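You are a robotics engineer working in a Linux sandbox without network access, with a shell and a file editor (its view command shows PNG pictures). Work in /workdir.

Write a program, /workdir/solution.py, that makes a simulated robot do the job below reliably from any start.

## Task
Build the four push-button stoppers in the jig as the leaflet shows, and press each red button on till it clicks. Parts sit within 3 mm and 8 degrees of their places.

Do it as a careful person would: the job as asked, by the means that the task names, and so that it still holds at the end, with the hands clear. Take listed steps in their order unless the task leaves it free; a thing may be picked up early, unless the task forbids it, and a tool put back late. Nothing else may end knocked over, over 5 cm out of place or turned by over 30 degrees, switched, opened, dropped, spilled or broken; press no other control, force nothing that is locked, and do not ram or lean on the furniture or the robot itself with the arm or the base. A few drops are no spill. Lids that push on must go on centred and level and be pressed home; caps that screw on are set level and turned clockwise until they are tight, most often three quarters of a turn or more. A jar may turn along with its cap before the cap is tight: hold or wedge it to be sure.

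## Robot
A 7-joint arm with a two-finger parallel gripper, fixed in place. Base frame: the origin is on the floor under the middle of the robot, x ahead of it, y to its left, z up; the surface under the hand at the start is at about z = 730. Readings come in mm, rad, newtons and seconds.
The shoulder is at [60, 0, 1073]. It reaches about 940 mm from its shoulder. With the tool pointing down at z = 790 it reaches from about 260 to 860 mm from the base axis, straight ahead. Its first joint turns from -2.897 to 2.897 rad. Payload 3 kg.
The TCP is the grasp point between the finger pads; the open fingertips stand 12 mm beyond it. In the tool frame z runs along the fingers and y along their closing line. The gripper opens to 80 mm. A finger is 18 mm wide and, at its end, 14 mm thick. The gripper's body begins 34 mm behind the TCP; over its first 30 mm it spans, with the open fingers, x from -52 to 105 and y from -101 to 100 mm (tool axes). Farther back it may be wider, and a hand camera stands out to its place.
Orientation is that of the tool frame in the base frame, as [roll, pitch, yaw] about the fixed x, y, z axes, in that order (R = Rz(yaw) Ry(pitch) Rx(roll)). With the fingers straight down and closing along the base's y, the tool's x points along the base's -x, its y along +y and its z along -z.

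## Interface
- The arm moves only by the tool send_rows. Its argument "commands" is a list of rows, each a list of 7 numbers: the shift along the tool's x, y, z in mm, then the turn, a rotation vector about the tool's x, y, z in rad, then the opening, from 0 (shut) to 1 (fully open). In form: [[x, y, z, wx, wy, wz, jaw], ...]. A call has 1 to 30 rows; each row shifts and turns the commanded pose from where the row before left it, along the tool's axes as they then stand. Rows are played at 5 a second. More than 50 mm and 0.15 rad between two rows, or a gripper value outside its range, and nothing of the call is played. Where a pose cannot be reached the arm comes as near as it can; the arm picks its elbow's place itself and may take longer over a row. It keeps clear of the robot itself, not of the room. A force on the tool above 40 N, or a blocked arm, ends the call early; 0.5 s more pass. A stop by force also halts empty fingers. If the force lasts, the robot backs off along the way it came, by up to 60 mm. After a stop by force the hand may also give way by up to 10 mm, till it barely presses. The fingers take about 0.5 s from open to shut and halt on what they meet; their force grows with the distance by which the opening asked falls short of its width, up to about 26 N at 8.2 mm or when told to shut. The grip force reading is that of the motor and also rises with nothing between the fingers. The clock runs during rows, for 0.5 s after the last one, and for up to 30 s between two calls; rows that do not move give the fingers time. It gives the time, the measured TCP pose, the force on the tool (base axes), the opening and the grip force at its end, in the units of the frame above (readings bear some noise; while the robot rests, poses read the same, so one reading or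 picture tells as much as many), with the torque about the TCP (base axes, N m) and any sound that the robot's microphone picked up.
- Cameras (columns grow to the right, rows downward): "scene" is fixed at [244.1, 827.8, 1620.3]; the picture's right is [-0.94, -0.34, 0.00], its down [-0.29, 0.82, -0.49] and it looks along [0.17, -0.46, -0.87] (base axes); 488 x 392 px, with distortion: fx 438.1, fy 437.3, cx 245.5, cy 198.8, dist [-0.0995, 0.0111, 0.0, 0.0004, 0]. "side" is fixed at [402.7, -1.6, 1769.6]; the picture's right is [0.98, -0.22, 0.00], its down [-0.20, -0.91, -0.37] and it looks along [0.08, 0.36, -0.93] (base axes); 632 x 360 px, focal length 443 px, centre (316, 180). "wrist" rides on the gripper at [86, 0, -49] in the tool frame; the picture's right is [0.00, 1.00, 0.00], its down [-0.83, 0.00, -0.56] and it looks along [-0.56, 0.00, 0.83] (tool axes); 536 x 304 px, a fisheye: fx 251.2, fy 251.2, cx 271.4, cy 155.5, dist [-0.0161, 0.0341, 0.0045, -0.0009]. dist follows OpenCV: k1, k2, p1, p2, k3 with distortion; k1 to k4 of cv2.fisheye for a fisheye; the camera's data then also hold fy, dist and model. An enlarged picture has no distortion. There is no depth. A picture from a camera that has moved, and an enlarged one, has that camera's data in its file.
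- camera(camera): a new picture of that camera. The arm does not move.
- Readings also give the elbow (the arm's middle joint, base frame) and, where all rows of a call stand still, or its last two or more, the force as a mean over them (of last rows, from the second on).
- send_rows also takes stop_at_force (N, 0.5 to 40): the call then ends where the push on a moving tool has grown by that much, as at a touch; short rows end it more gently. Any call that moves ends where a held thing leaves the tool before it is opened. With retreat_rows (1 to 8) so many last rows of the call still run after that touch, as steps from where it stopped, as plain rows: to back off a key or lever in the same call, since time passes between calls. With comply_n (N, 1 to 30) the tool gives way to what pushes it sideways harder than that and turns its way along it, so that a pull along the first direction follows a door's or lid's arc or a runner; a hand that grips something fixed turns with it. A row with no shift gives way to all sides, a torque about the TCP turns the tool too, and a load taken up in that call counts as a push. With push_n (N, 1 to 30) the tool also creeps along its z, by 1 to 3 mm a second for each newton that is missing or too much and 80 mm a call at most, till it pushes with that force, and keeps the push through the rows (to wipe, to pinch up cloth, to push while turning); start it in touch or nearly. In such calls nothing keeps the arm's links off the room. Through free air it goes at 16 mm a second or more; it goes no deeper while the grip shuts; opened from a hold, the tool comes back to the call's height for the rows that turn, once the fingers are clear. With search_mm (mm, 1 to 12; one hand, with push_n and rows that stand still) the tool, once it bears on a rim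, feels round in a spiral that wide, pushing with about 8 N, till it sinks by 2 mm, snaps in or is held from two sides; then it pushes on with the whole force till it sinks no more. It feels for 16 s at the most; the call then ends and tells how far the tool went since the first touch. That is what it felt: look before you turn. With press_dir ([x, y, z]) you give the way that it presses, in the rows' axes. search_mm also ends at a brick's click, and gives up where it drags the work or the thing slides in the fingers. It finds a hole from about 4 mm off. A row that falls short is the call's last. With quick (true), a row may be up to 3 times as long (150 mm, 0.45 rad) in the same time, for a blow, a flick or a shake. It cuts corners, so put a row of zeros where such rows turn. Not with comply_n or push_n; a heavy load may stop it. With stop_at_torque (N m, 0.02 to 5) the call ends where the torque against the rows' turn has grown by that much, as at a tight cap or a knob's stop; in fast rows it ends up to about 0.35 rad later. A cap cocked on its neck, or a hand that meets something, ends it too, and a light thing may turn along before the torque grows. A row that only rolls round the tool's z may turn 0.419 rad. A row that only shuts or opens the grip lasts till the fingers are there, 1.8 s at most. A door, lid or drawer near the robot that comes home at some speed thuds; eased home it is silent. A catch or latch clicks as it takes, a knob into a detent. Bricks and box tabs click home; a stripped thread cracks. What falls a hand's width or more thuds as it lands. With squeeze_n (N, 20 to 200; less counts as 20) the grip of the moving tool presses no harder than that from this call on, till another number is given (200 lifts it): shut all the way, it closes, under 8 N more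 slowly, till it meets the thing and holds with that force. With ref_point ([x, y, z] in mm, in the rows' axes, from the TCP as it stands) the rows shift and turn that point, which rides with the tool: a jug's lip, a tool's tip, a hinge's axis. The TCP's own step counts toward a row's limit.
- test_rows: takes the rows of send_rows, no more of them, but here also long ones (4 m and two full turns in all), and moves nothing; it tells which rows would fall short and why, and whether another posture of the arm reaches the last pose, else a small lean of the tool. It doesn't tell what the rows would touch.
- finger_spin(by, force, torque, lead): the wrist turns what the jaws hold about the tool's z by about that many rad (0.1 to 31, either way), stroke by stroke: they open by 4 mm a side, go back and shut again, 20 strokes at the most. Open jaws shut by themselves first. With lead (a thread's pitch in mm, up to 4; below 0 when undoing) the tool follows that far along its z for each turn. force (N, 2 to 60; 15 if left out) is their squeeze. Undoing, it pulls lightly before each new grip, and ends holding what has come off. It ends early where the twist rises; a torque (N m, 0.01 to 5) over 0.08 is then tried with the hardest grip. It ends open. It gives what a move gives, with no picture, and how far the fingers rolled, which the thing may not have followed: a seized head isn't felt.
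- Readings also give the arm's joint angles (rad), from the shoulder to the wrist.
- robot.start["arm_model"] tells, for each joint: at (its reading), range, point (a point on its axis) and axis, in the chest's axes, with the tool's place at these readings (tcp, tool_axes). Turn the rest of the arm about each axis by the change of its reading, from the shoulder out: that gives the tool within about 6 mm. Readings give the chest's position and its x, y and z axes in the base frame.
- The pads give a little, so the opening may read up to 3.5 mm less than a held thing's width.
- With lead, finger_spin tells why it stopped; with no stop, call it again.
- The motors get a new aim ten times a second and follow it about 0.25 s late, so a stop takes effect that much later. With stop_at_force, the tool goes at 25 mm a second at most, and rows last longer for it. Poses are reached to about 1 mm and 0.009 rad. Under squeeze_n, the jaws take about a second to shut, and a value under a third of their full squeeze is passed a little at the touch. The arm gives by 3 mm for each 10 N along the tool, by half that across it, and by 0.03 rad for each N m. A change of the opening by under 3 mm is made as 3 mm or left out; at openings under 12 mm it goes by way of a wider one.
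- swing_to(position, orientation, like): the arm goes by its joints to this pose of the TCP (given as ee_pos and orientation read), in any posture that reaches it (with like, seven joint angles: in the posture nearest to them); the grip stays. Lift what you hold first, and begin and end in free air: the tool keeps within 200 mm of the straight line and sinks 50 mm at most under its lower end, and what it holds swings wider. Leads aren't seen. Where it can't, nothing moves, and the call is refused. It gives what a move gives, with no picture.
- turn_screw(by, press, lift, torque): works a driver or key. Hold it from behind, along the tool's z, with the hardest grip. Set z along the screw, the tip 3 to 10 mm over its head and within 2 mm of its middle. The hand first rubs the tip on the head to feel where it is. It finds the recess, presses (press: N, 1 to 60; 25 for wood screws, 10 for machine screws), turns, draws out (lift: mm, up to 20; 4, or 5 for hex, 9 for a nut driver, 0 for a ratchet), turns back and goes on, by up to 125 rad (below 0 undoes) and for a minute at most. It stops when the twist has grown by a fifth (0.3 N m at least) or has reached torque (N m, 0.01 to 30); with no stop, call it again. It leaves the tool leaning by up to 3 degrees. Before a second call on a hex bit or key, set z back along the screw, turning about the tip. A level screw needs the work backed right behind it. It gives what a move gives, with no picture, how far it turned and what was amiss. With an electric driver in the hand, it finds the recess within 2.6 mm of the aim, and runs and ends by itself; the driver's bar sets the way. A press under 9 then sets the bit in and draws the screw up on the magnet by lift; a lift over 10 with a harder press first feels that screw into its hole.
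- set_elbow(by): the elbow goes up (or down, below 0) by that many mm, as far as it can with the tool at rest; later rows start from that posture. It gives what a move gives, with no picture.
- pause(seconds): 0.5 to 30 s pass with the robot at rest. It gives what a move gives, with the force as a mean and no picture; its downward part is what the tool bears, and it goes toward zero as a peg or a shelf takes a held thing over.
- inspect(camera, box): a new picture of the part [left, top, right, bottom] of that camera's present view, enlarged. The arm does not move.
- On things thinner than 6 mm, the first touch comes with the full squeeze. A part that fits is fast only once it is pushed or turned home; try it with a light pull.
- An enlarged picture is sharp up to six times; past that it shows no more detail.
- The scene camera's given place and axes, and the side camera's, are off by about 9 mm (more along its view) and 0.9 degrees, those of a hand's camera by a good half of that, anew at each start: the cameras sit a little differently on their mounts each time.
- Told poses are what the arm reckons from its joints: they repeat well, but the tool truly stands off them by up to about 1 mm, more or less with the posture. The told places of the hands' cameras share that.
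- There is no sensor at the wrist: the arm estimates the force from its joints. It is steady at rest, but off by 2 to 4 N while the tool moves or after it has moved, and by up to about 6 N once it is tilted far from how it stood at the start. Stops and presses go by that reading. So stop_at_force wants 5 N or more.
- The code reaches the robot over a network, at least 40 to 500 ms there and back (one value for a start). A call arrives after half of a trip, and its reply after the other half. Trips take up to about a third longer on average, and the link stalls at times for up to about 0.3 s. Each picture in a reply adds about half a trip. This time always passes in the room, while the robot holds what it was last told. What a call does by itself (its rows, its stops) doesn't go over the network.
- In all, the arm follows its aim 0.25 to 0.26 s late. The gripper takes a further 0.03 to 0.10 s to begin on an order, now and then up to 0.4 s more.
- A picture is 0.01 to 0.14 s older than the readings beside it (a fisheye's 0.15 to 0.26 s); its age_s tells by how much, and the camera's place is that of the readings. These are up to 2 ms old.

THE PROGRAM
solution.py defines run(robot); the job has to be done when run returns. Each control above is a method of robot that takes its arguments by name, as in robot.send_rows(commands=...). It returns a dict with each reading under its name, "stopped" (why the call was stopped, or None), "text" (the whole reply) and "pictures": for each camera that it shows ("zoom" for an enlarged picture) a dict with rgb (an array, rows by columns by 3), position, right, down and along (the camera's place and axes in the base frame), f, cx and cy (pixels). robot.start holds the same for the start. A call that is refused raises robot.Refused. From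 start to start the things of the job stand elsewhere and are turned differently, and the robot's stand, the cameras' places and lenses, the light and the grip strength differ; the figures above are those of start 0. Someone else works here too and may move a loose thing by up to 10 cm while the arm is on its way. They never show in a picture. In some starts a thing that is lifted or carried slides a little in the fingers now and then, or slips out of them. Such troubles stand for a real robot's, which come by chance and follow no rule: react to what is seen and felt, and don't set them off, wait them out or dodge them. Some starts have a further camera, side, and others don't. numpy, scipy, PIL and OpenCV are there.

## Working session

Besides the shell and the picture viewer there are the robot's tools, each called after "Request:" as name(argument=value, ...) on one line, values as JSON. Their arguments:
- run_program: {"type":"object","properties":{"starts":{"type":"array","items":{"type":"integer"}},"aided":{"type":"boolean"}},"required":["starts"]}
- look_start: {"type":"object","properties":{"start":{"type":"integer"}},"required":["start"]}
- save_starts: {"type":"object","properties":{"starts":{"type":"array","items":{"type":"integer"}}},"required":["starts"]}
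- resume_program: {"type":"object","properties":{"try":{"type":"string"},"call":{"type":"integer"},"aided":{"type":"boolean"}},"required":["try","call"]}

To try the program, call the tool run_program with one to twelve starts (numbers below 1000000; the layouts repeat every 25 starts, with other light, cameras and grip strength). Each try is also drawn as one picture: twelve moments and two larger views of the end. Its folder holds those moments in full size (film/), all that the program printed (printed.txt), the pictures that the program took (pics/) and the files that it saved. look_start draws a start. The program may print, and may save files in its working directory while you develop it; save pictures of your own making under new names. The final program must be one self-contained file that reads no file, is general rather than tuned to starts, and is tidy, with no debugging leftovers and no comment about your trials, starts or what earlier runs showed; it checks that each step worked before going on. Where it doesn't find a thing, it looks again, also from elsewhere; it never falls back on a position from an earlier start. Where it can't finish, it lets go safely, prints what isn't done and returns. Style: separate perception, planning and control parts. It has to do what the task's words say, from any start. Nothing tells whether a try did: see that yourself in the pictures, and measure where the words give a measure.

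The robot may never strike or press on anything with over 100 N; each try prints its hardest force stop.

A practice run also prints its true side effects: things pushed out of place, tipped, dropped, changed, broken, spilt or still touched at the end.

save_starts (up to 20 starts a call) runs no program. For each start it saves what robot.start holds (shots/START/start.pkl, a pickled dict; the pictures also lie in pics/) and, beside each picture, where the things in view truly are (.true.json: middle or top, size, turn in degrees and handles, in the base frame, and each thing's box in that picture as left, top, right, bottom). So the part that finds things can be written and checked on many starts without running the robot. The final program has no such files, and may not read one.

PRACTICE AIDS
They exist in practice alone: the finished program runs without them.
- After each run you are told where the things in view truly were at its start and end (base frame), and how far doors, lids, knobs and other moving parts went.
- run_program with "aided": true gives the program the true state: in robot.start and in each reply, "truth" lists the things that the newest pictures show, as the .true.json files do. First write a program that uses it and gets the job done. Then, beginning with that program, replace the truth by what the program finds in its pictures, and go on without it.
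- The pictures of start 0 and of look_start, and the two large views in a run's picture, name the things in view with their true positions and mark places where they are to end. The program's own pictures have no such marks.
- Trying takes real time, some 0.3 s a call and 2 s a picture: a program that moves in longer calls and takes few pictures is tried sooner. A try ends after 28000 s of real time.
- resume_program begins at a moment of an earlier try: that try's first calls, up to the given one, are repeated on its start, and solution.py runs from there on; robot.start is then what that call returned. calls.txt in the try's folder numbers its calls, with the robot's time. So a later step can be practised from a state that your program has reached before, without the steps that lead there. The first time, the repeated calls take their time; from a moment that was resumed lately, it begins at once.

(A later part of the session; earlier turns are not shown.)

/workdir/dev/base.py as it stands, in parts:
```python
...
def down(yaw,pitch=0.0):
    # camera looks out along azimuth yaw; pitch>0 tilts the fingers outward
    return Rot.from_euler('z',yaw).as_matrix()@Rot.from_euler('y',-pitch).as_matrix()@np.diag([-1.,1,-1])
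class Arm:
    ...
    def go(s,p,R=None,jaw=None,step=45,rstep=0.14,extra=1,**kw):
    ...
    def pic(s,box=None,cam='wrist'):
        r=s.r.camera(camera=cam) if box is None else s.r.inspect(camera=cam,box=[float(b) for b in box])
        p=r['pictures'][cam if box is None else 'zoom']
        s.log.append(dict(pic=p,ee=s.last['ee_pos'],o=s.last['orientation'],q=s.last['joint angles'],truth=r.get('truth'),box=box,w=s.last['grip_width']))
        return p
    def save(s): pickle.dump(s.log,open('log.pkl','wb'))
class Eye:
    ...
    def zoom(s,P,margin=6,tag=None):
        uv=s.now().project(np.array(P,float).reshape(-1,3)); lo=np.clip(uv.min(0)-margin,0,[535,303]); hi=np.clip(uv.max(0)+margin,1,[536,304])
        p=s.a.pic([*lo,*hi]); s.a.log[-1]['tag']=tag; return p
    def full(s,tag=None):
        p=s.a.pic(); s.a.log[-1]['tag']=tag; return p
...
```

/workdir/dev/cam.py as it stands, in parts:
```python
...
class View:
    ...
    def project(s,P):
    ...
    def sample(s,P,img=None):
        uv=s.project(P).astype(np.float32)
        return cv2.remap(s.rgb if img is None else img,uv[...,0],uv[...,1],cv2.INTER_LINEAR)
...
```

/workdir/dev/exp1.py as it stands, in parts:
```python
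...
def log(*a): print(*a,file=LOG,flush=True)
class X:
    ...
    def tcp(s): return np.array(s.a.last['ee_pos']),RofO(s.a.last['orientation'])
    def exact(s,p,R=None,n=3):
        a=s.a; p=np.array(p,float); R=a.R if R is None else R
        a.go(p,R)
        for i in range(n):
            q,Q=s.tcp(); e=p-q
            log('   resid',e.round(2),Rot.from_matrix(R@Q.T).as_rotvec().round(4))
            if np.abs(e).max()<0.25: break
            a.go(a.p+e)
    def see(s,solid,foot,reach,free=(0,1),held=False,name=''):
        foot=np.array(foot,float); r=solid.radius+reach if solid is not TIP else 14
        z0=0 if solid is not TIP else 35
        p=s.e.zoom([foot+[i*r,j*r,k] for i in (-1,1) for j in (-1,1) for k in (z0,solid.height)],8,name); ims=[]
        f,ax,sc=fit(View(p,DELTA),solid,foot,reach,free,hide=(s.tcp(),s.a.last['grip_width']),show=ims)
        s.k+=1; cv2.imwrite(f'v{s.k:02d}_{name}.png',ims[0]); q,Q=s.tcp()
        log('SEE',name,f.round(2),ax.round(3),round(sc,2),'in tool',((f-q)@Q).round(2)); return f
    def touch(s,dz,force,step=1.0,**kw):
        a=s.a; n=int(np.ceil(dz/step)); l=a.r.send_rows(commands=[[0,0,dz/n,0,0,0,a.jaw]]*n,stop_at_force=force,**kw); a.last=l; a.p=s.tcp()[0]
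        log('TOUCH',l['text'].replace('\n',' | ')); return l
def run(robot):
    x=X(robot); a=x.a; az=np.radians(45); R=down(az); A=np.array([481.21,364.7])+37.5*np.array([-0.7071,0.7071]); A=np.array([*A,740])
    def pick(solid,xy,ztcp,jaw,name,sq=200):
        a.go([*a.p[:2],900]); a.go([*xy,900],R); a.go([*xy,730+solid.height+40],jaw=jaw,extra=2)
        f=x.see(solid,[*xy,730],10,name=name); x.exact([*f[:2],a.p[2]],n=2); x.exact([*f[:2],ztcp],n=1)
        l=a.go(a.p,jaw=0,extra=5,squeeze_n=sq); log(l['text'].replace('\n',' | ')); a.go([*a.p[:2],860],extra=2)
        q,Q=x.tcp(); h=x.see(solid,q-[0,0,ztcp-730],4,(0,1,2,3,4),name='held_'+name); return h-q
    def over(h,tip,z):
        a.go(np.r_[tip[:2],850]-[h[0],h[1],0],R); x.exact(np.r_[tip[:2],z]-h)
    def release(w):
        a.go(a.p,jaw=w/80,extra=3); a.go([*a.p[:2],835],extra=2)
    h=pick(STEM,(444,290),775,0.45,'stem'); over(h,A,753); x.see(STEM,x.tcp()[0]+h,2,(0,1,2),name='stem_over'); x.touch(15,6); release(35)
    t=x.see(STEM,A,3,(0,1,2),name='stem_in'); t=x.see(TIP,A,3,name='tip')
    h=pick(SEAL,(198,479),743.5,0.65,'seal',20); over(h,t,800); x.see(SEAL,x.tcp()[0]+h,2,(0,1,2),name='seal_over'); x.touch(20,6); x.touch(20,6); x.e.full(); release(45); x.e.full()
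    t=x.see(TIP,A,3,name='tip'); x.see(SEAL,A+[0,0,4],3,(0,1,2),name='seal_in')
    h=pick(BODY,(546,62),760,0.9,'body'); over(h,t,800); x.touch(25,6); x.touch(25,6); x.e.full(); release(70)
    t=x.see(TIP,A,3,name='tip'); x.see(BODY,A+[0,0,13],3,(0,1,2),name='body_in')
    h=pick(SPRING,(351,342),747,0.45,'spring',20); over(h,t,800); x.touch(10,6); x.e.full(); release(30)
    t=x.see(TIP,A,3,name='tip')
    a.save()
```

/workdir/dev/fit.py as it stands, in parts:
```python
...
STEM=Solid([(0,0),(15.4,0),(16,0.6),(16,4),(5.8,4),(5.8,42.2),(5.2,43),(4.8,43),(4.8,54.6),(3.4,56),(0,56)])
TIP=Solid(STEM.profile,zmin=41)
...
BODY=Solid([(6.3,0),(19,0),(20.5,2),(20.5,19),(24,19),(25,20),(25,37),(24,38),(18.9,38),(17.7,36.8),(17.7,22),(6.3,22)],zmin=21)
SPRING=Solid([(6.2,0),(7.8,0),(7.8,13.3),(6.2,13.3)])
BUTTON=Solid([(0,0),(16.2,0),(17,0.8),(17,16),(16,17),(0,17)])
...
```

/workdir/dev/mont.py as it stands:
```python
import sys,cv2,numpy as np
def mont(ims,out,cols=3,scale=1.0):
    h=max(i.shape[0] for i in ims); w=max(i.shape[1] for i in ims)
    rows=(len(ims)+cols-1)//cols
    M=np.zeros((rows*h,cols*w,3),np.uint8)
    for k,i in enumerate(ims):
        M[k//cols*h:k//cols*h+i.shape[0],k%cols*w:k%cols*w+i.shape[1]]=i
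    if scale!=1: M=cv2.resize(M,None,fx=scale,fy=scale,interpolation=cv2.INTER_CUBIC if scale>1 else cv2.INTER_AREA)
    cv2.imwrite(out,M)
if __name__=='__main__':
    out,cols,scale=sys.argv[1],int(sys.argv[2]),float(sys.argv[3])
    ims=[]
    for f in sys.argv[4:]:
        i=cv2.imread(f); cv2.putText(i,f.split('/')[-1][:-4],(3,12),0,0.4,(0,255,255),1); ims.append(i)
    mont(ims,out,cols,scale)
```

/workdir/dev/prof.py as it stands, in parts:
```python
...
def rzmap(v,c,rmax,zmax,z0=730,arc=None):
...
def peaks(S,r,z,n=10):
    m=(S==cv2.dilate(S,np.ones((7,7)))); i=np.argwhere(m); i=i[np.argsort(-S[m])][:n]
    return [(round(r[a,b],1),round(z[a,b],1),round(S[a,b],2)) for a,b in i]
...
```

```bash
cd /workdir; d=$(ls -d runs/*_start0 | tail -1); sed 's/| joint angles.*//; s/| chest pos.*//' $d/log.txt | cut -c1-230 | grep -v "^go" ; python3 dev/mont.py /tmp/a.png 6 0.4 $d/v*.png
```

```text
SEE stem [444.15 290.07 730.  ] [0. 0. 1.] 0.85 in tool [-0.11  0.24 96.  ]
   resid [0.15 0.27 0.  ] [-0.0003  0.0025 -0.0022]
   resid [-0.25 -0.33 -0.1 ] [-0.0003  0.0025 -0.0022]
   resid [-0.15 -0.13 -0.3 ] [-0.0003  0.0025 -0.0022]
clock: 13.2 | ee_pos: [444.4, 290.2, 775.3] | orientation: [-3.14, 0.002, -2.354] | ft_force: [-0.4, 2.5, 0.3] | mean force: [-0.33, 2.53, 0.16] | torque: [-0.28, 0.0, 0.16] | grip_width: 10.2 | grip_force: 26.1 
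SEE held_stem [445.   289.44 814.64] [-0.009  0.011  1.   ] 0.74 in tool [-0.15 -1.2  44.96]
   resid [-0.21 -0.12 -0.04] [-0.0018  0.001  -0.0022]
SEE stem_over [454.55 391.18 753.17] [0. 0. 1.] 0.73 in tool [ 0.21 -1.07 44.83]
TOUCH clock: 22.2 | ee_pos: [454.3, 392.2, 785.2] | orientation: [-3.14, 0.002, -2.354] | ft_force: [-0.5, 2.0, 2.2] | torque: [-0.16, 0.04, 0.17] | grip_width: 10.5 | grip_force: 26.1 
SEE stem_in [454.87 391.33 739.89] [0. 0. 1.] 0.71 in tool [-2.000e-02 -8.700e-01  9.481e+01]
SEE tip [454.78 391.31 740.  ] [0. 0. 1.] 0.62 in tool [ 6.00e-02 -8.20e-01  9.47e+01]
SEE seal [198.23 479.41 730.  ] [0. 0. 1.] 0.95 in tool [-1.2   0.23 49.3 ]
   resid [ 0.93  0.11 -0.3 ] [-0.0018  0.001  -0.0022]
   resid [-0.17 -0.19 -0.3 ] [-0.0018  0.001  -0.0022]
   resid [ 0.63  0.81 -0.2 ] [-0.0018  0.001  -0.0022]
clock: 39.8 | ee_pos: [198.2, 479.9, 743.1] | orientation: [3.141, 0.002, -2.354] | ft_force: [0.2, 2.2, 1.5] | mean force: [0.16, 2.01, 1.88] | torque: [-0.23, 0.15, 0.04] | grip_width: 27.0 | grip_force: 16.0 
SEE held_seal [199.1  480.34 845.83] [-0.004 -0.003  1.   ] 0.58 in tool [-1.13 -0.69 13.77]
   resid [ 0.88  0.27 -0.23] [-0.0018  0.001  -0.0022]
   resid [0.08 0.17 0.17] [-0.0018  0.001  -0.0022]
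SEE seal_over [454.49 390.58 800.25] [0. 0. 1.] 0.6 in tool [-0.59 -0.94 13.35]
TOUCH clock: 51.0 | ee_pos: [454.1, 390.9, 793.5] | orientation: [3.141, 0.002, -2.354] | ft_force: [-1.4, 0.0, -0.6] | torque: [-0.01, -0.03, 0.19] | grip_width: 29.0 | grip_force: 21.4 
TOUCH clock: 55.7 | ee_pos: [453.9, 391.3, 773.3] | orientation: [3.141, 0.002, -2.354] | ft_force: [0.3, 1.0, 1.3] | torque: [-0.11, 0.18, 0.12] | grip_width: 29.0 | grip_force: 21.0 
SEE tip [454.32 390.89 740.  ] [0. 0. 1.] 0.63 in tool [-0.38 -0.5  95.  ]
SEE seal_in [453.84 390.48 744.49] [0. 0. 1.] 0.64 in tool [ 0.23 -0.45 90.51]
SEE body [546.74  61.96 730.  ] [0. 0. 1.] 0.79 in tool [-0.9  -1.59 77.9 ]
   resid [ 0.54  0.26 -0.1 ] [-0.0018  0.001  -0.0022]
   resid [-0.46 -0.44  0.  ] [-0.0018  0.001  -0.0022]
   resid [0.44 0.06 0.3 ] [-0.0003  0.0025 -0.0022]
clock: 73.4 | ee_pos: [546.7, 61.9, 760.1] | orientation: [3.141, 0.002, -2.354] | ft_force: [1.7, 1.2, 1.6] | mean force: [1.76, 1.25, 1.64] | torque: [-0.15, 0.23, 0.11] | grip_width: 49.3 | grip_force: 26.1 
SEE held_body [546.51  61.53 830.37] [0.002 0.    1.   ] 0.79 in tool [ 0.67 -0.64 29.53]
   resid [ 0.61  0.06 -0.47] [-0.0018  0.001  -0.0022]
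   resid [0.81 0.16 0.63] [-0.0018  0.001  -0.0022]
   resid [-0.29 -0.14 -0.47] [-0.0018  0.001  -0.0022]
TOUCH clock: 88.0 | ee_pos: [454.5, 392.3, 804.7] | orientation: [3.141, 0.002, -2.354] | ft_force: [0.5, 1.2, 0.7] | torque: [-0.13, 0.21, 0.27] | grip_width: 49.3 | grip_force: 25.9 
TOUCH clock: 93.7 | ee_pos: [454.7, 392.2, 783.1] | orientation: [3.141, 0.002, -2.354] | ft_force: [-1.7, 2.3, 1.7] | torque: [-0.24, -0.07, 0.1] | grip_width: 49.3 | grip_force: 25.5 
SEE tip [454.69 391.63 740.  ] [0. 0. 1.] 0.59 in tool [ 0.25 -0.52 95.  ]
SEE body_in [454.8  391.82 753.42] [0. 0. 1.] 0.79 in tool [ 1.000e-02 -4.600e-01  8.158e+01]
SEE spring [345.33 333.53 730.  ] [0. 0. 1.] 0.0 in tool [ 9.26 -1.85 52.98]
   resid [0.13 0.13 0.3 ] [-0.0018  0.001  -0.0022]
   resid [0.13 0.13 0.3 ] [-0.0018  0.001  -0.0022]
   resid [0.63 0.73 0.4 ] [-0.0018  0.001  -0.0022]
clock: 110.4 | ee_pos: [345.5, 333.9, 746.6] | orientation: [3.141, 0.002, -2.354] | ft_force: [-0.7, 0.0, -0.3] | mean force: [-0.63, 0.1, -0.11] | torque: [-0.1, -0.04, 0.15] | grip_width: 0.3 | grip_force: 0.1 
SEE held_spring [351.73 330.   843.04] [-0.304 -0.038  0.952] 0.18 in tool [-1.45 -6.75 16.46]
   resid [0.16 0.53 0.16] [-0.0018  0.001  -0.0022]
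   resid [0.26 0.43 0.06] [-0.0018  0.001  -0.0022]
   resid [-0.44 -0.57 -0.04] [-0.0018  0.001  -0.0022]
TOUCH clock: 120.8 | ee_pos: [449.0, 395.6, 808.2] | orientation: [3.141, 0.004, -2.354] | ft_force: [-1.4, 1.0, 4.7] | torque: [-0.21, 0.18, 0.33] | grip_width: 0.1 | grip_force: 0.1 
SEE tip [455.59 390.7  740.  ] [0. 0. 1.] 0.62 in tool [-1.62 -8.82 93.4 ]
```

View /tmp/a.png

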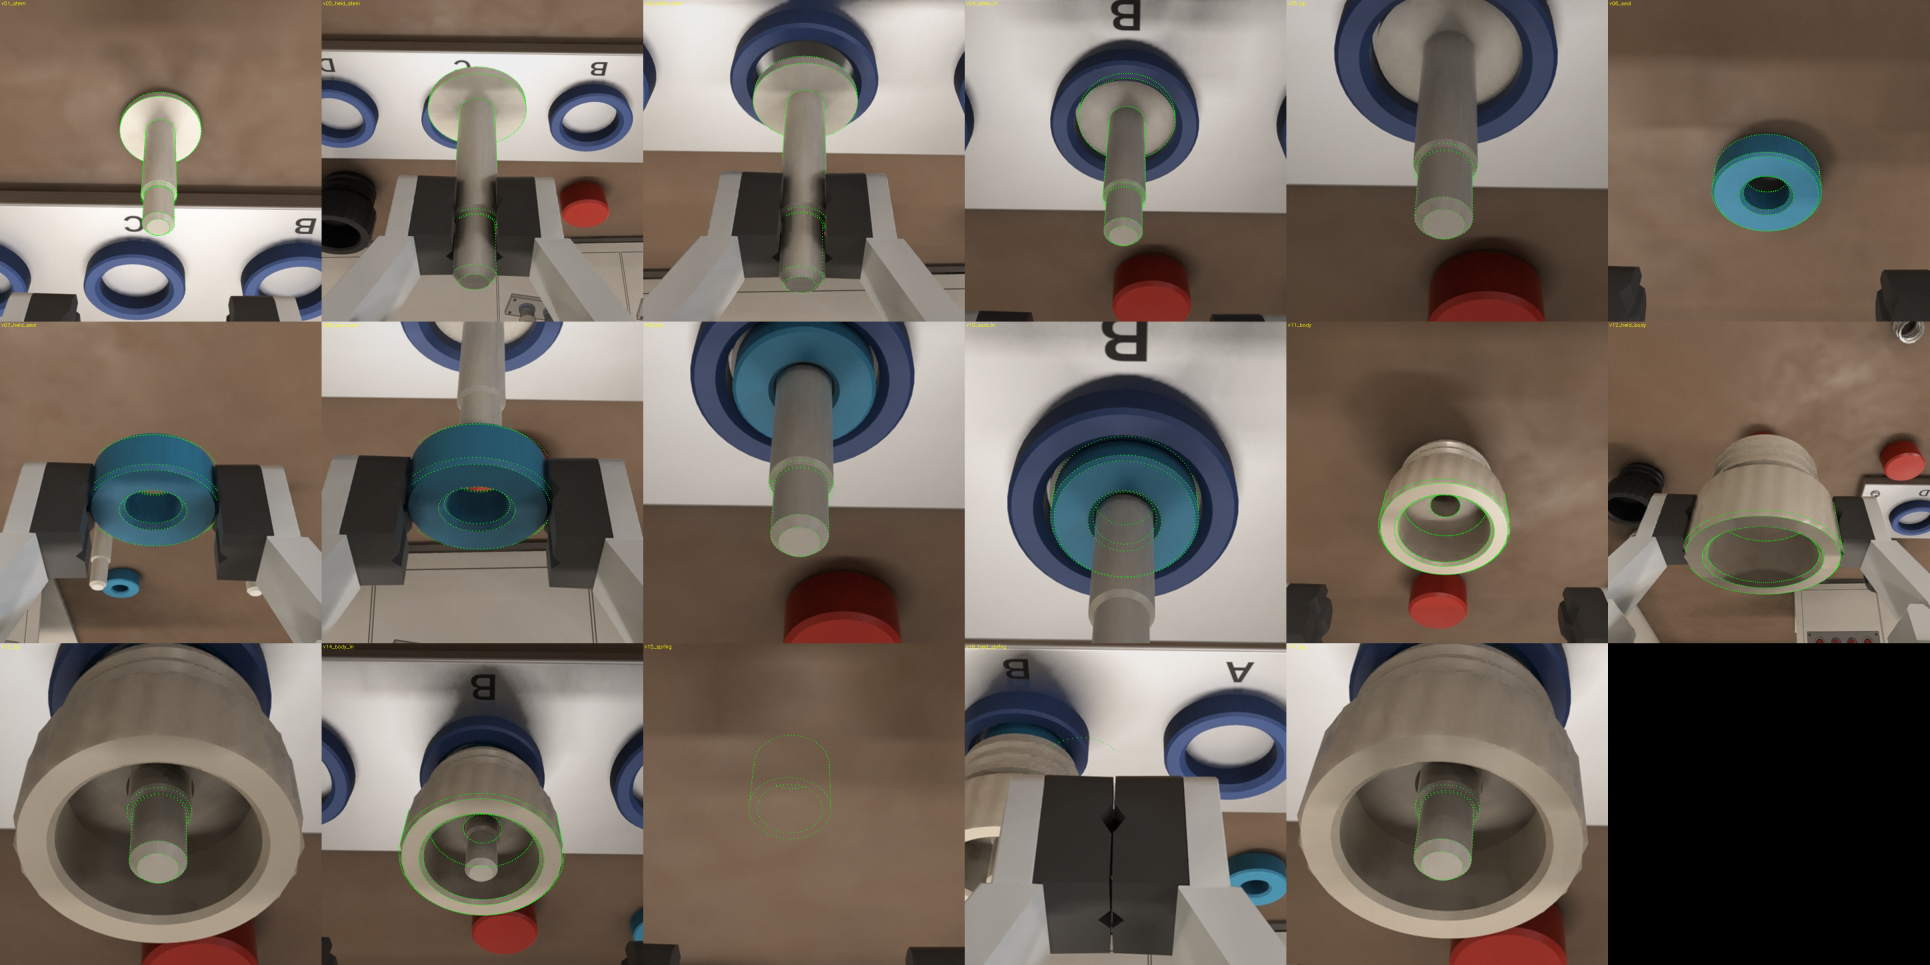

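```bash
cd /workdir; d=runs/006_start0; grep TOUCH $d/log.txt | sed 's/| joint angles.*chest axes//' | cut -c130-520; sed -n '68,76p' $d/calls.txt; grep -n "^go" $d/log.txt | sed -n '1,12p' | cut -c1-160
python3 - <<'E'
s=open('dev/exp1.py').read()
i=s.index("    h=pick(STEM")
s=s[:i]+'''    t=x.see(TIP,A,3,name='tip')
    h=pick(SPRING,(332,410),745,0.45,'spring',20); over(h,t,800); x.see(SPRING,x.tcp()[0]+h,2,(0,1,2),name='spring_over'); x.touch(12,6); x.e.full(); release(30)
    t=x.see(TIP,A,3,name='tip')
    h=pick(BUTTON,(513,466),749,0.7,'button'); over(h,t,800); x.see(BUTTON,x.tcp()[0]+h,2,(0,1,2),name='b_over')
    x.touch(15,6,0.5); x.see(BUTTON,x.tcp()[0]+h,2,(0,1,2),name='b_touch'); release(55)
    b=x.see(BUTTON,A+[0,0,52],3,(0,1,2,3,4),name='b_on')
    a.go(a.p,jaw=0,extra=4,squeeze_n=200); x.exact([*t[:2],826])
    for i in range(20):
        l=a.go(a.p-[0,0,1.5],extra=2); log(l['text'].replace('\\n',' | '))
        if l['ft_force'][2]>30: break
    a.go([*a.p[:2],845],jaw=1,extra=3); x.see(BUTTON,A+[0,0,44],3,(0,1,2,3,4),name='b_done'); x.see(BODY,A+[0,0,13],3,(0,1,2),name='body')
    R=down(az,np.radians(25)); a.go([430,370,850],R); x.e.zoom([A+[i*30,j*30,k] for i in (-1,1) for j in (-1,1) for k in (0,65)])
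    for yaw in (45,-45,135,0):
        a.go([400,300,950],down(np.radians(yaw))); uv=View(robot.start['pictures']['scene']).project(np.array([400,300,1010.])); a.pic([uv[0]-75,uv[1]-70,uv[0]+75,uv[1]+70],'scene'); a.log[-1]['tag']='hand'
    a.save()
'''
open('dev/exp2.py','w').write(s)
E
cat dev/cam.py dev/base.py dev/fit.py dev/exp2.py > solution.py
```

```text
0.16, 0.04, 0.17] | grip_width: 10.5 | grip_force: 26.1 : [[1.0, 0.0, 0.0], [0.0, 1.0, 0.0], [0.0, 0.0, 1.0]] | stopped in row 15: the force on the tool changed by as much as was asked; the commanded pose now lies on the row's line, as far along as the tool got
-0.01, -0.03, 0.19] | grip_width: 29.0 | grip_force: 21.4 : [[1.0, 0.0, 0.0], [0.0, 1.0, 0.0], [0.0, 0.0, 1.0]]
.11, 0.18, 0.12] | grip_width: 29.0 | grip_force: 21.0 : [[1.0, 0.0, 0.0], [0.0, 1.0, 0.0], [0.0, 0.0, 1.0]]
.13, 0.21, 0.27] | grip_width: 49.3 | grip_force: 25.9 : [[1.0, 0.0, 0.0], [0.0, 1.0, 0.0], [0.0, 0.0, 1.0]]
0.24, -0.07, 0.1] | grip_width: 49.3 | grip_force: 25.5 : [[1.0, 0.0, 0.0], [0.0, 1.0, 0.0], [0.0, 0.0, 1.0]] | stopped in row 25: the force on the tool changed by as much as was asked; the commanded pose now lies on the row's line, as far along as the tool got
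-0.21, 0.18, 0.33] | grip_width: 0.1 | grip_force: 0.1 : [[1.0, 0.0, 0.0001], [0.0, 1.0, 0.0001], [-0.0001, -0.0001, 1.0]]
68 97.5 s inspect
69 99.0 s send_rows
70 100.5 s send_rows
71 102.1 s send_rows
72 102.3 s inspect
73 103.5 s send_rows
74 104.6 s send_rows
75 105.7 s send_rows
76 106.7 s send_rows
1:go [162.2 369.9 900. ] err [ 0.4  0.  -0.1] [0. 0. 0.] F [0.0, 2.2, 0.8] w 79.9 0.0 None t 1.4
2:go [444. 290. 900.] err [ 0.3 -0.1  0. ] [ 0.0018 -0.001   0.0022] F [0.7, 3.2, 0.0] w 79.9 0.0 None t 3.8
3:go [444. 290. 826.] err [ 0.  -0.2  0. ] [ 0.0003 -0.0025  0.0022] F [-1.1, 2.4, -0.9] w 36.3 0.0 None t 5.2
5:go [444.2 290.1 826. ] err [-0.15 -0.27  0.  ] [ 0.0003 -0.0025  0.0022] F [-1.2, 2.4, -1.0] w 36.3 0.1 None t 6.7
7:go [444.3 290.3 826. ] err [0.09 0.05 0.1 ] [ 0.0003 -0.0025  0.0022] F [-0.9, 1.6, -1.3] w 36.3 0.0 None t 7.8
9:go [444.1 290.  825.9] err [0.34 0.38 0.2 ] [ 0.0003 -0.0025  0.0022] F [-0.8, 1.4, -1.2] w 36.3 0.1 None t 8.8
10:go [444.2 290.1 775. ] err [0.15 0.13 0.3 ] [ 0.0003 -0.0025  0.0022] F [-0.3, 2.6, -0.2] w 36.3 0.0 None t 10.1
12:go [444.  289.9 774.7] err [0.29 0.15 0.5 ] [ 0.0003 -0.0025  0.0022] F [-0.2, 2.6, -0.1] w 36.3 0.0 None t 11.1
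13:go [444.  289.9 774.7] err [0.39 0.25 0.6 ] [ 0.0003 -0.0025  0.0022] F [-0.4, 2.5, 0.3] w 10.2 26.1 None t 13.2
15:go [444.  289.9 860. ] err [-0.01  0.15 -0.4 ] [ 0.0018 -0.001   0.0022] F [-1.9, 1.1, 1.1] w 10.2 26.2 None t 14.7
17:go [453.7 391.9 850. ] err [0.51 0.02 0.3 ] [ 0.0018 -0.001   0.0022] F [-0.3, 2.8, 1.2] w 10.2 25.7 None t 16.5
18:go [453.7 391.9 798. ] err [0.21 0.12 0.04] [ 0.0018 -0.001   0.0022] F [-0.6, 0.9, -0.4] w 10.2 26.1 None t 17.8
```

Request:
resume_program(try="006_start0", call=67)

```text
start 0: the program crashed; ended at 97 s after 0 calls; force stops 0; side effects: none; picture: runs/007_start0/film.png
truly, at the start (base frame, mm): valve stem middle [357.0, 590.0, 758.0], turned -42.0 degrees; valve seal middle [430.0, 669.0, 734.0], turned -120.0 degrees; cream stopper body middle [813.0, 130.0, 749.0], turned -165.0 degrees; button spring middle [258.0, 310.0, 737.0], turned -58.0 degrees; valve stem middle [296.0, 657.0, 758.0], turned 26.0 degrees; valve seal middle [459.0, 531.0, 734.0], turned -71.0 degrees; black stopper body middle [721.0, 66.0, 749.0], turned 72.0 degrees; button spring middle [664.0, 178.0, 737.0], turned -172.0 degrees; valve stem middle [444.0, 290.0, 758.0], turned 174.0 degrees; valve seal middle [198.0, 479.0, 734.0], turned 156.0 degrees; black stopper body middle [632.0, 339.0, 749.0], turned 25.0 degrees; button spring middle [351.0, 342.0, 737.0], turned -41.0 degrees; valve stem middle [282.0, 424.0, 758.0], turned 54.0 degrees; valve seal middle [138.0, 543.0, 734.0], turned -73.0 degrees; cream stopper body middle [546.0, 62.0, 749.0], turned 38.0 degrees; button spring middle [464.0, 105.0, 737.0], turned 72.0 degrees
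truly, at the end (base frame, mm): valve stem middle [357.0, 590.0, 758.0], turned -42.0 degrees; valve seal middle [430.0, 669.0, 734.0], turned -120.0 degrees; cream stopper body middle [813.0, 130.0, 749.0], turned -165.0 degrees; button spring middle [258.0, 310.0, 737.0], turned -58.0 degrees; valve stem middle [296.0, 657.0, 758.0], turned 26.0 degrees; valve seal middle [459.0, 531.0, 734.0], turned -71.0 degrees; black stopper body middle [721.0, 66.0, 749.0], turned 72.0 degrees; button spring middle [664.0, 178.0, 737.0], turned -172.0 degrees; valve stem middle [455.0, 392.0, 768.0], turned 175.0 degrees; valve seal middle [454.0, 391.0, 749.0], turned 156.0 degrees; black stopper body middle [632.0, 339.0, 749.0], turned 25.0 degrees; button spring middle [351.0, 342.0, 737.0], turned -41.0 degrees; valve stem middle [283.0, 424.0, 758.0], turned 54.0 degrees; valve seal middle [138.0, 543.0, 734.0], turned -73.0 degrees; cream stopper body middle [455.0, 392.0, 772.0], turned 38.0 degrees; push button middle [513.0, 466.0, 739.0], turned -64.0 degrees
Traceback (most recent call last):
  File "solution.py", line 203, in run
    x=X(robot); a=x.a; az=np.radians(45); R=down(az); A=np.array([481.21,364.7])+37.5*np.array([-0.7071,0.7071]); A=np.array([*A,740])
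  File "solution.py", line 182, in __init__
    s.a=Arm(robot); s.e=Eye(s.a); s.k=0; s.robot=robot
                        ~~~^^^^^
  File "solution.py", line 95, in __init__
    s.a=arm; st=arm.r.start; s.w=dict(st['pictures']['wrist']); v=View(s.w); R=RofO(st['orientation'])
                                      ~~~~~~~~~~~~~~^^^^^^^^^
KeyError: 'wrist'
```

```bash
cd /workdir; d=$(ls -d runs/*_start0 | tail -1); echo $d; cat $d/printed.txt | tail; sed 's/| joint angles.*chest axes: [^|]*//; s/| orientation[^|]*//; s/| ft_force[^|]*| mean/| mean/' $d/log.txt | cut -c1-230 | grep -v "^go" ; python3 dev/mont.py /tmp/a.png 6 0.4 $d/v*.png
```

```text
runs/007_start0
  File "solution.py", line 203, in run
    x=X(robot); a=x.a; az=np.radians(45); R=down(az); A=np.array([481.21,364.7])+37.5*np.array([-0.7071,0.7071]); A=np.array([*A,740])
  File "solution.py", line 182, in __init__
    s.a=Arm(robot); s.e=Eye(s.a); s.k=0; s.robot=robot
                        ~~~^^^^^
  File "solution.py", line 95, in __init__
    s.a=arm; st=arm.r.start; s.w=dict(st['pictures']['wrist']); v=View(s.w); R=RofO(st['orientation'])
                                      ~~~~~~~~~~~~~~^^^^^^^^^
KeyError: 'wrist'[ WARN:0@0.008] global loadsave.cpp:275 findDecoder imread_('runs/007_start0/v*.png'): can't open/read file: check file path/integrity
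Traceback (most recent call last):
  File "/workdir/dev/mont.py", line 15, in <module>
    mont(ims,out,cols,scale)
    ~~~~^^^^^^^^^^^^^^^^^^^^
  File "/workdir/dev/mont.py", line 3, in mont
    h=max(i.shape[0] for i in ims); w=max(i.shape[1] for i in ims)
  File "/workdir/dev/mont.py", line 3, in <genexpr>
    h=max(i.shape[0] for i in ims); w=max(i.shape[1] for i in ims)
          ^^^^^^^
AttributeError: 'NoneType' object has no attribute 'shape'
```

```bash
cd /workdir; python3 - <<'E'
s=open('dev/base.py').read()
s=s.replace("s.w=dict(st['pictures']['wrist'])","s.w=dict(arm.r.camera(camera='wrist')['pictures']['wrist'])")
open('dev/base.py','w').write(s)
s=open('dev/exp2.py').read()
s=s.replace("    t=x.see(TIP,A,3,name='tip')\n    h=pick(SPRING","    t=np.array([454.69,391.63,740])\n    h=pick(SPRING").replace("View(robot.start['pictures']['scene'])","View(a.pic(cam='scene'))")
open('dev/exp2.py','w').write(s)
E
cat dev/cam.py dev/base.py dev/fit.py dev/exp2.py > solution.py
```

```text
(no output)
```

Request:
resume_program(try="006_start0", call=71)

```text
start 0: the program ran to its end; ended at 187 s after 72 calls; force stops 0; side effects: none; picture: runs/008_start0/film.png
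truly, at the start (base frame, mm): valve stem middle [357.0, 590.0, 758.0], turned -42.0 degrees; valve seal middle [430.0, 669.0, 734.0], turned -120.0 degrees; cream stopper body middle [813.0, 130.0, 749.0], turned -165.0 degrees; button spring middle [258.0, 310.0, 737.0], turned -58.0 degrees; valve stem middle [296.0, 657.0, 758.0], turned 26.0 degrees; valve seal middle [459.0, 531.0, 734.0], turned -71.0 degrees; black stopper body middle [721.0, 66.0, 749.0], turned 72.0 degrees; button spring middle [664.0, 178.0, 737.0], turned -172.0 degrees; valve stem middle [444.0, 290.0, 758.0], turned 174.0 degrees; valve seal middle [198.0, 479.0, 734.0], turned 156.0 degrees; black stopper body middle [632.0, 339.0, 749.0], turned 25.0 degrees; button spring middle [351.0, 342.0, 737.0], turned -41.0 degrees; valve stem middle [282.0, 424.0, 758.0], turned 54.0 degrees; valve seal middle [138.0, 543.0, 734.0], turned -73.0 degrees; cream stopper body middle [546.0, 62.0, 749.0], turned 38.0 degrees; button spring middle [464.0, 105.0, 737.0], turned 72.0 degrees
truly, at the end (base frame, mm): valve stem middle [357.0, 590.0, 758.0], turned -42.0 degrees; valve seal middle [430.0, 669.0, 734.0], turned -120.0 degrees; cream stopper body middle [813.0, 130.0, 749.0], turned -165.0 degrees; button spring middle [258.0, 310.0, 737.0], turned -58.0 degrees; valve stem middle [296.0, 657.0, 758.0], turned 26.0 degrees; valve seal middle [459.0, 531.0, 734.0], turned -71.0 degrees; black stopper body middle [721.0, 66.0, 749.0], turned 72.0 degrees; button spring middle [664.0, 178.0, 737.0], turned -172.0 degrees; valve stem middle [454.0, 391.0, 768.0], turned 175.0 degrees; black stopper body middle [632.0, 339.0, 749.0], turned 25.0 degrees; valve stem middle [283.0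, 424.0, 758.0], turned 54.0 degrees; valve seal middle [138.0, 543.0, 734.0], turned -73.0 degrees; cream stopper body middle [455.0, 391.0, 772.0], turned 37.0 degrees; button spring middle [464.0, 105.0, 737.0], turned 72.0 degrees; push button middle [451.0, 388.0, 801.0], turned -69.0 degrees; push button middle [693.0, 261.0, 739.0], turned 117.0 degrees
```

```bash
cd /workdir; d=$(ls -d runs/*_start0 | tail -1); echo $d; cat $d/printed.txt | tail; sed 's/| joint angles.*chest axes: [^|]*//; s/| orientation[^|]*//; s/| ft_force[^|]*| mean/| mean/; s/| torque[^|]*//' $d/log.txt | cut -c1-230 | grep -v "^go\|resid" ; python3 dev/mont.py /tmp/a.png 6 0.4 $d/v*.png
```

```text
runs/008_start0
SEE spring [331.95 409.72 730.  ] [0. 0. 1.] 0.64 in tool [ 1.06 -0.4  53.4 ]
clock: 113.8 | ee_pos: [332.0, 409.9, 745.2] | mean force: [0.86, 1.64, -0.35] | grip_width: 15.7 | grip_force: 20.8 
SEE held_spring [329.96 407.91 844.41] [-0.002  0.003  1.   ] 0.45 in tool [ 3.35 -0.04 15.29]
SEE spring_over [454.69 391.35 800.35] [0. 0. 1.] 0.47 in tool [ 3.73 -0.73 14.94]
TOUCH clock: 124.6 | ee_pos: [457.3, 394.5, 810.6] | ft_force: [-1.6, -0.9, -0.5] | grip_width: 15.7 | grip_force: 20.2 | stopped in row 9: the force on the tool changed by as much as was asked; the commanded pose now lies on the 
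SEE tip [454.52 391.73 740.  ] [0. 0. 1.] 0.5 in tool [ 3.24  0.33 95.  ]
SEE button [512.78 465.64 730.  ] [0. 0. 1.] 0.66 in tool [ 0.11  0.51 57.2 ]
clock: 140.2 | ee_pos: [512.6, 465.7, 749.1] | mean force: [-1.31, 1.3, 1.13] | grip_width: 32.9 | grip_force: 26.0 
SEE held_button [514.63 467.03 839.69] [0.009 0.008 1.   ] 0.8 in tool [-2.28 -1.   19.91]
SEE b_over [454.28 392.67 799.73] [0. 0. 1.] 0.61 in tool [-2.63 -0.87 20.47]
TOUCH clock: 150.8 | ee_pos: [451.9, 391.4, 817.8] | ft_force: [-1.3, 1.3, 1.1] | grip_width: 32.9 | grip_force: 26.4 | stopped in row 9: the force on the tool changed by as much as was asked; the commanded pose now lies on the ro
SEE b_touch [454.15 392.48 797.72] [0. 0. 1.] 0.75 in tool [-2.33 -0.84 20.09]
SEE b_on [455.22 392.73 791.4 ] [-0.038 -0.01   0.999] 0.38 in tool [-3.66 -1.29 43.71]
clock: 161.9 | ee_pos: [455.5, 392.7, 828.2] | mean force: [4.25, 1.72, 22.68] | grip_width: 0.0 | grip_force: 16.5 
clock: 163.2 | ee_pos: [455.8, 393.1, 828.0] | mean force: [1.95, 0.36, 27.19] | grip_width: 0.0 | grip_force: 16.9 
clock: 164.4 | ee_pos: [456.0, 393.2, 827.9] | mean force: [2.56, 1.97, 28.65] | grip_width: 0.0 | grip_force: 17.0 
clock: 165.7 | ee_pos: [456.3, 393.4, 827.9] | mean force: [1.58, 1.06, 32.75] | grip_width: 0.0 | grip_force: 17.0 
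SEE b_done [455.31 394.86 784.18] [-0.007 -0.015  1.   ] 0.21 in tool [-6.14  1.21 60.52]
SEE body [455.32 391.64 753.33] [0. 0. 1.] 0.41 in tool [-3.86 -1.13 91.36]
```

View /tmp/a.png

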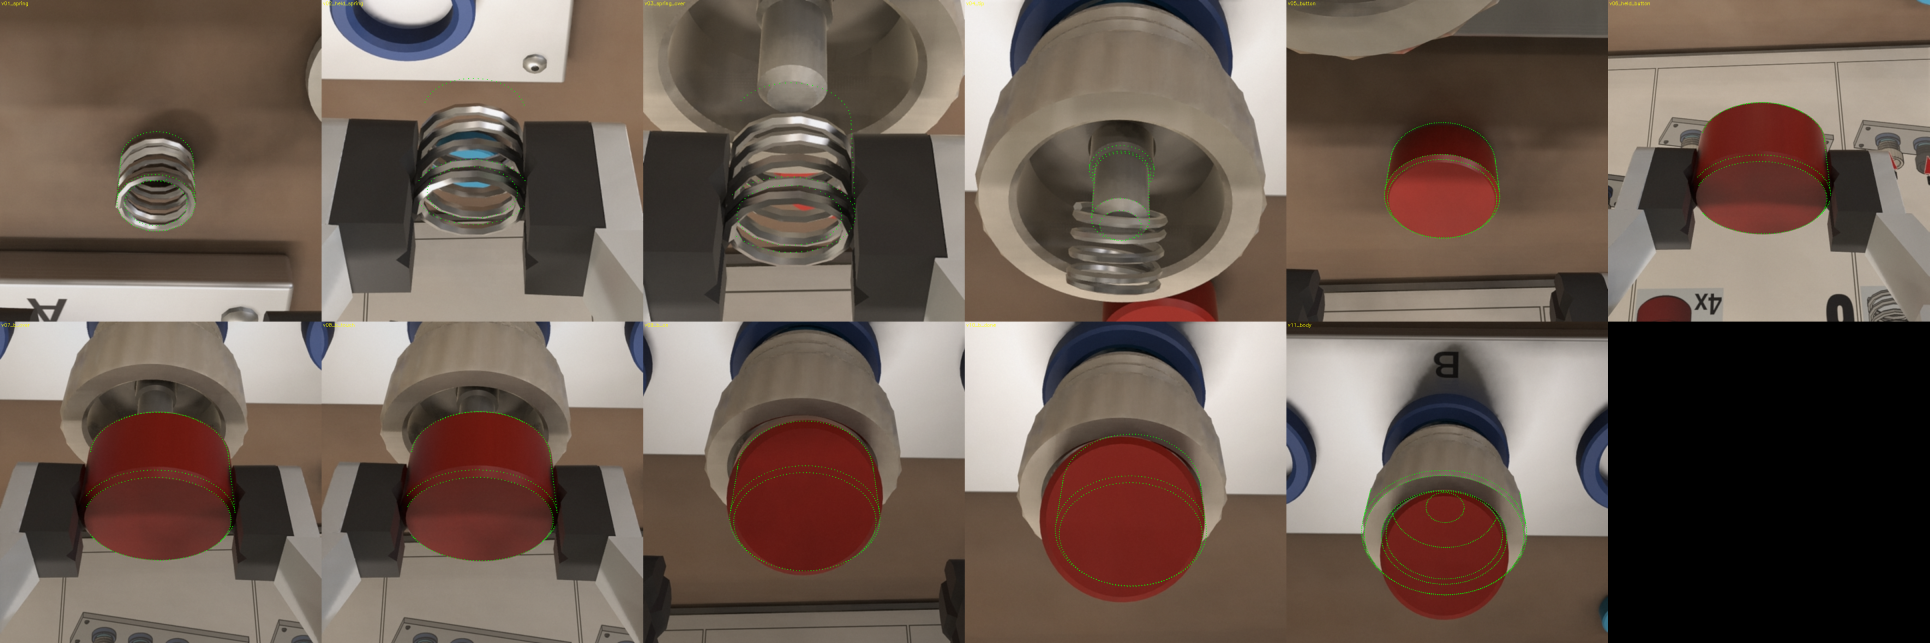

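```bash
cd /workdir; cat > /tmp/m.py <<'E'
import sys; sys.path.insert(0,'dev')
from prof import *
DELTA=np.array([0.74,-3.84,-7.74,*np.radians([0.08,0.05,-0.87])])
L=pickle.load(open('runs/008_start0/log.pkl','rb'))
T={}
for l in L: T.setdefault(l.get('tag'),[]).append(l)
ims=[T[k][0]['pic']['rgb'][...,::-1] for k in ('spring','held_spring','button')]
ims=[cv2.resize(i[a:a+320,108:428],None,fx=2,fy=2,interpolation=cv2.INTER_CUBIC) for i,a in zip(ims,(140,130,150))]
mont(ims,'/tmp/a.png',3)
mont([cv2.resize(l['pic']['rgb'][...,::-1],None,fx=1.3,fy=1.3,interpolation=cv2.INTER_CUBIC) for l in T['hand']],'/tmp/b.png',2)
v=View(T['button'][0]['pic'],DELTA)
S,r,z=rzmap(v,(512.78,465.64),19,20); print([tuple(map(float,p)) for p in peaks(S,r,z,6)])
E
python3 /tmp/m.py
```

```text
[(17.0, 16.0, 0.85), (15.4, 17.5, 0.76), (2.1, -2.9, 0.66), (17.0, 2.1, 0.52), (16.1, -0.2, 0.48), (1.0, -1.6, 0.45)]
```

View /tmp/a.png

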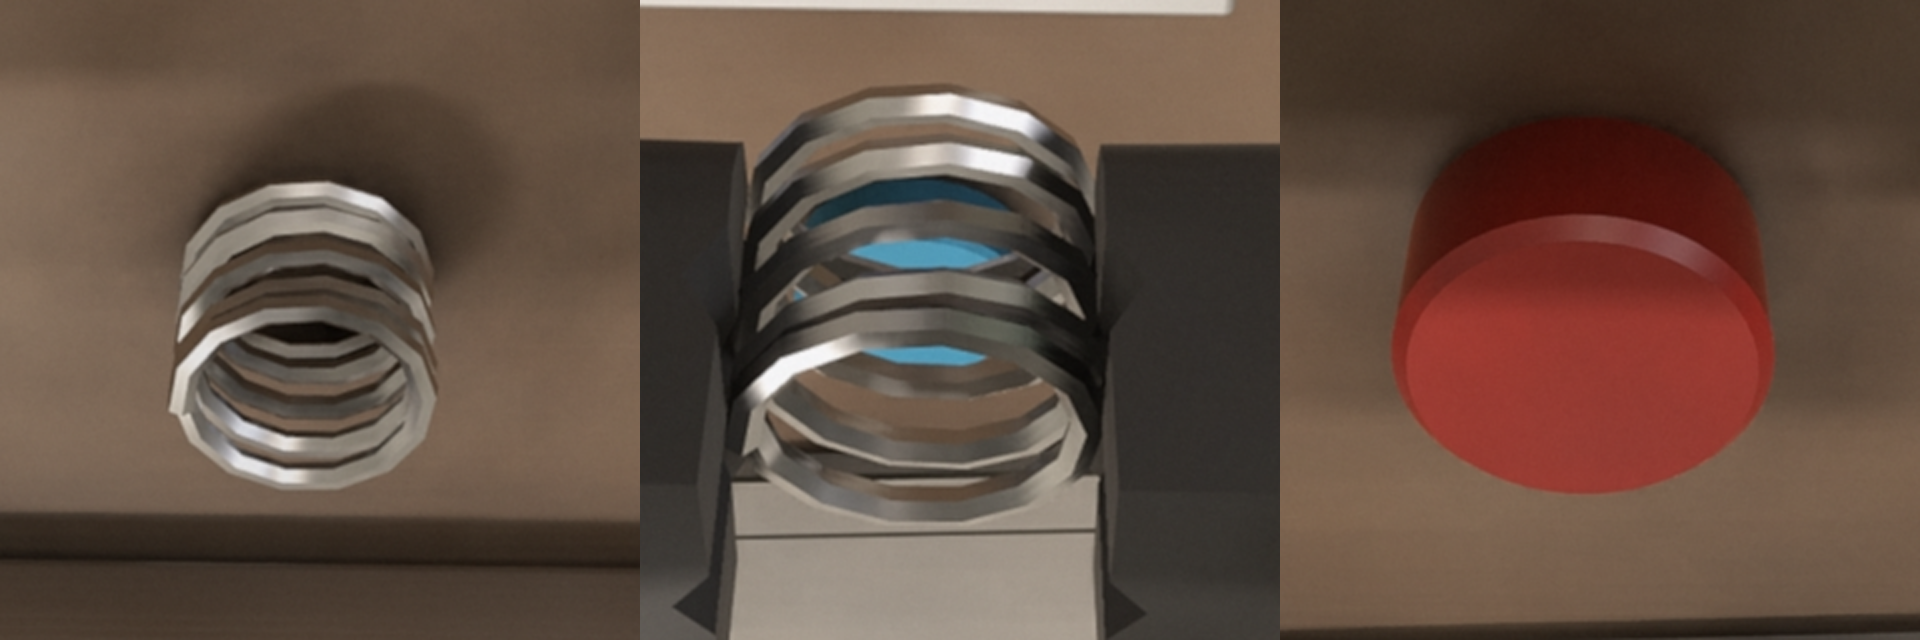

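View /tmp/b.png

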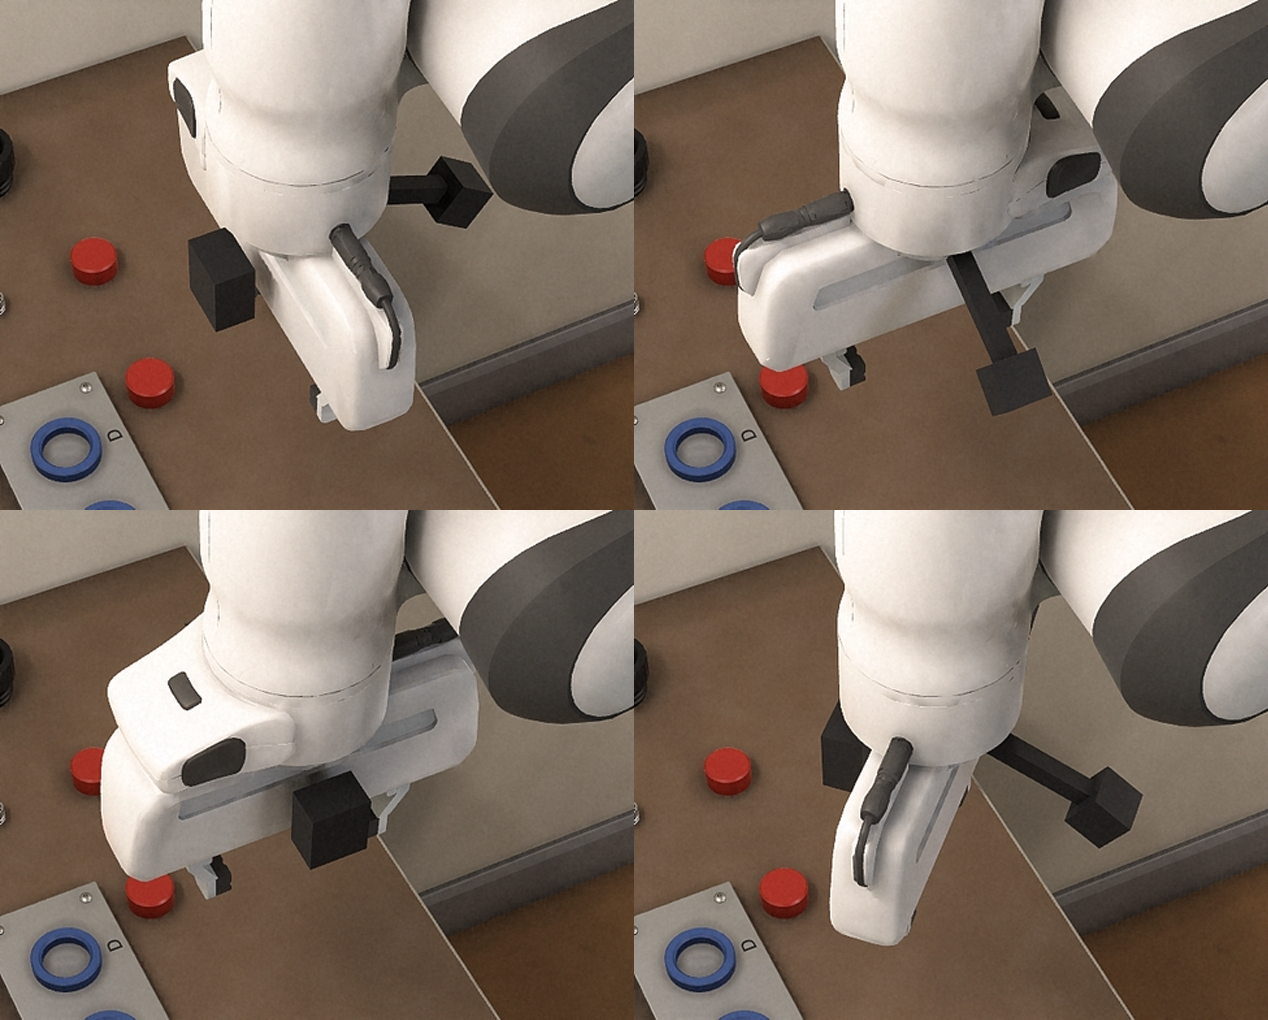

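```bash
cd /workdir; cat > /tmp/m.py <<'E'
import sys; sys.path.insert(0,'dev')
from prof import *
DELTA=np.array([0.74,-3.84,-7.74,*np.radians([0.08,0.05,-0.87])])
L=pickle.load(open('runs/008_start0/log.pkl','rb'))
T={}
for l in L: T.setdefault(l.get('tag'),[]).append(l)
ims=[]
for k,c in (('spring',[331.95,409.72,730]),('held_spring',None),('spring_over',None)):
    l=T[k][0]; v=View(l['pic'],DELTA)
    if c is None: c=np.array(l['ee'])+Rot.from_euler('xyz',l['o']).as_matrix()@[0.3,-0.6,15.2]
    t,z=np.meshgrid(np.radians(np.arange(135,495,0.2)),np.arange(17,-3,-0.06))
    P=np.stack([c[0]+7.05*np.cos(t),c[1]+7.05*np.sin(t),c[2]+z],-1); im=np.ascontiguousarray(v.sample(P)[...,::-1])
    for zz in range(-2,17,2): y=int((17-zz)/0.06); im[y,::6]=(0,255,0); cv2.putText(im,str(zz),(0,y),0,0.4,(0,255,255))
    for a in range(135,495,45): x=int((a-135)/0.2); im[::6,x]=(0,255,0); cv2.putText(im,str(a%360),(x,12),0,0.4,(0,255,255))
    ims.append(im)
mont(ims,'/tmp/a.png',1)
E
python3 /tmp/m.py
```

```text
(no output)
```

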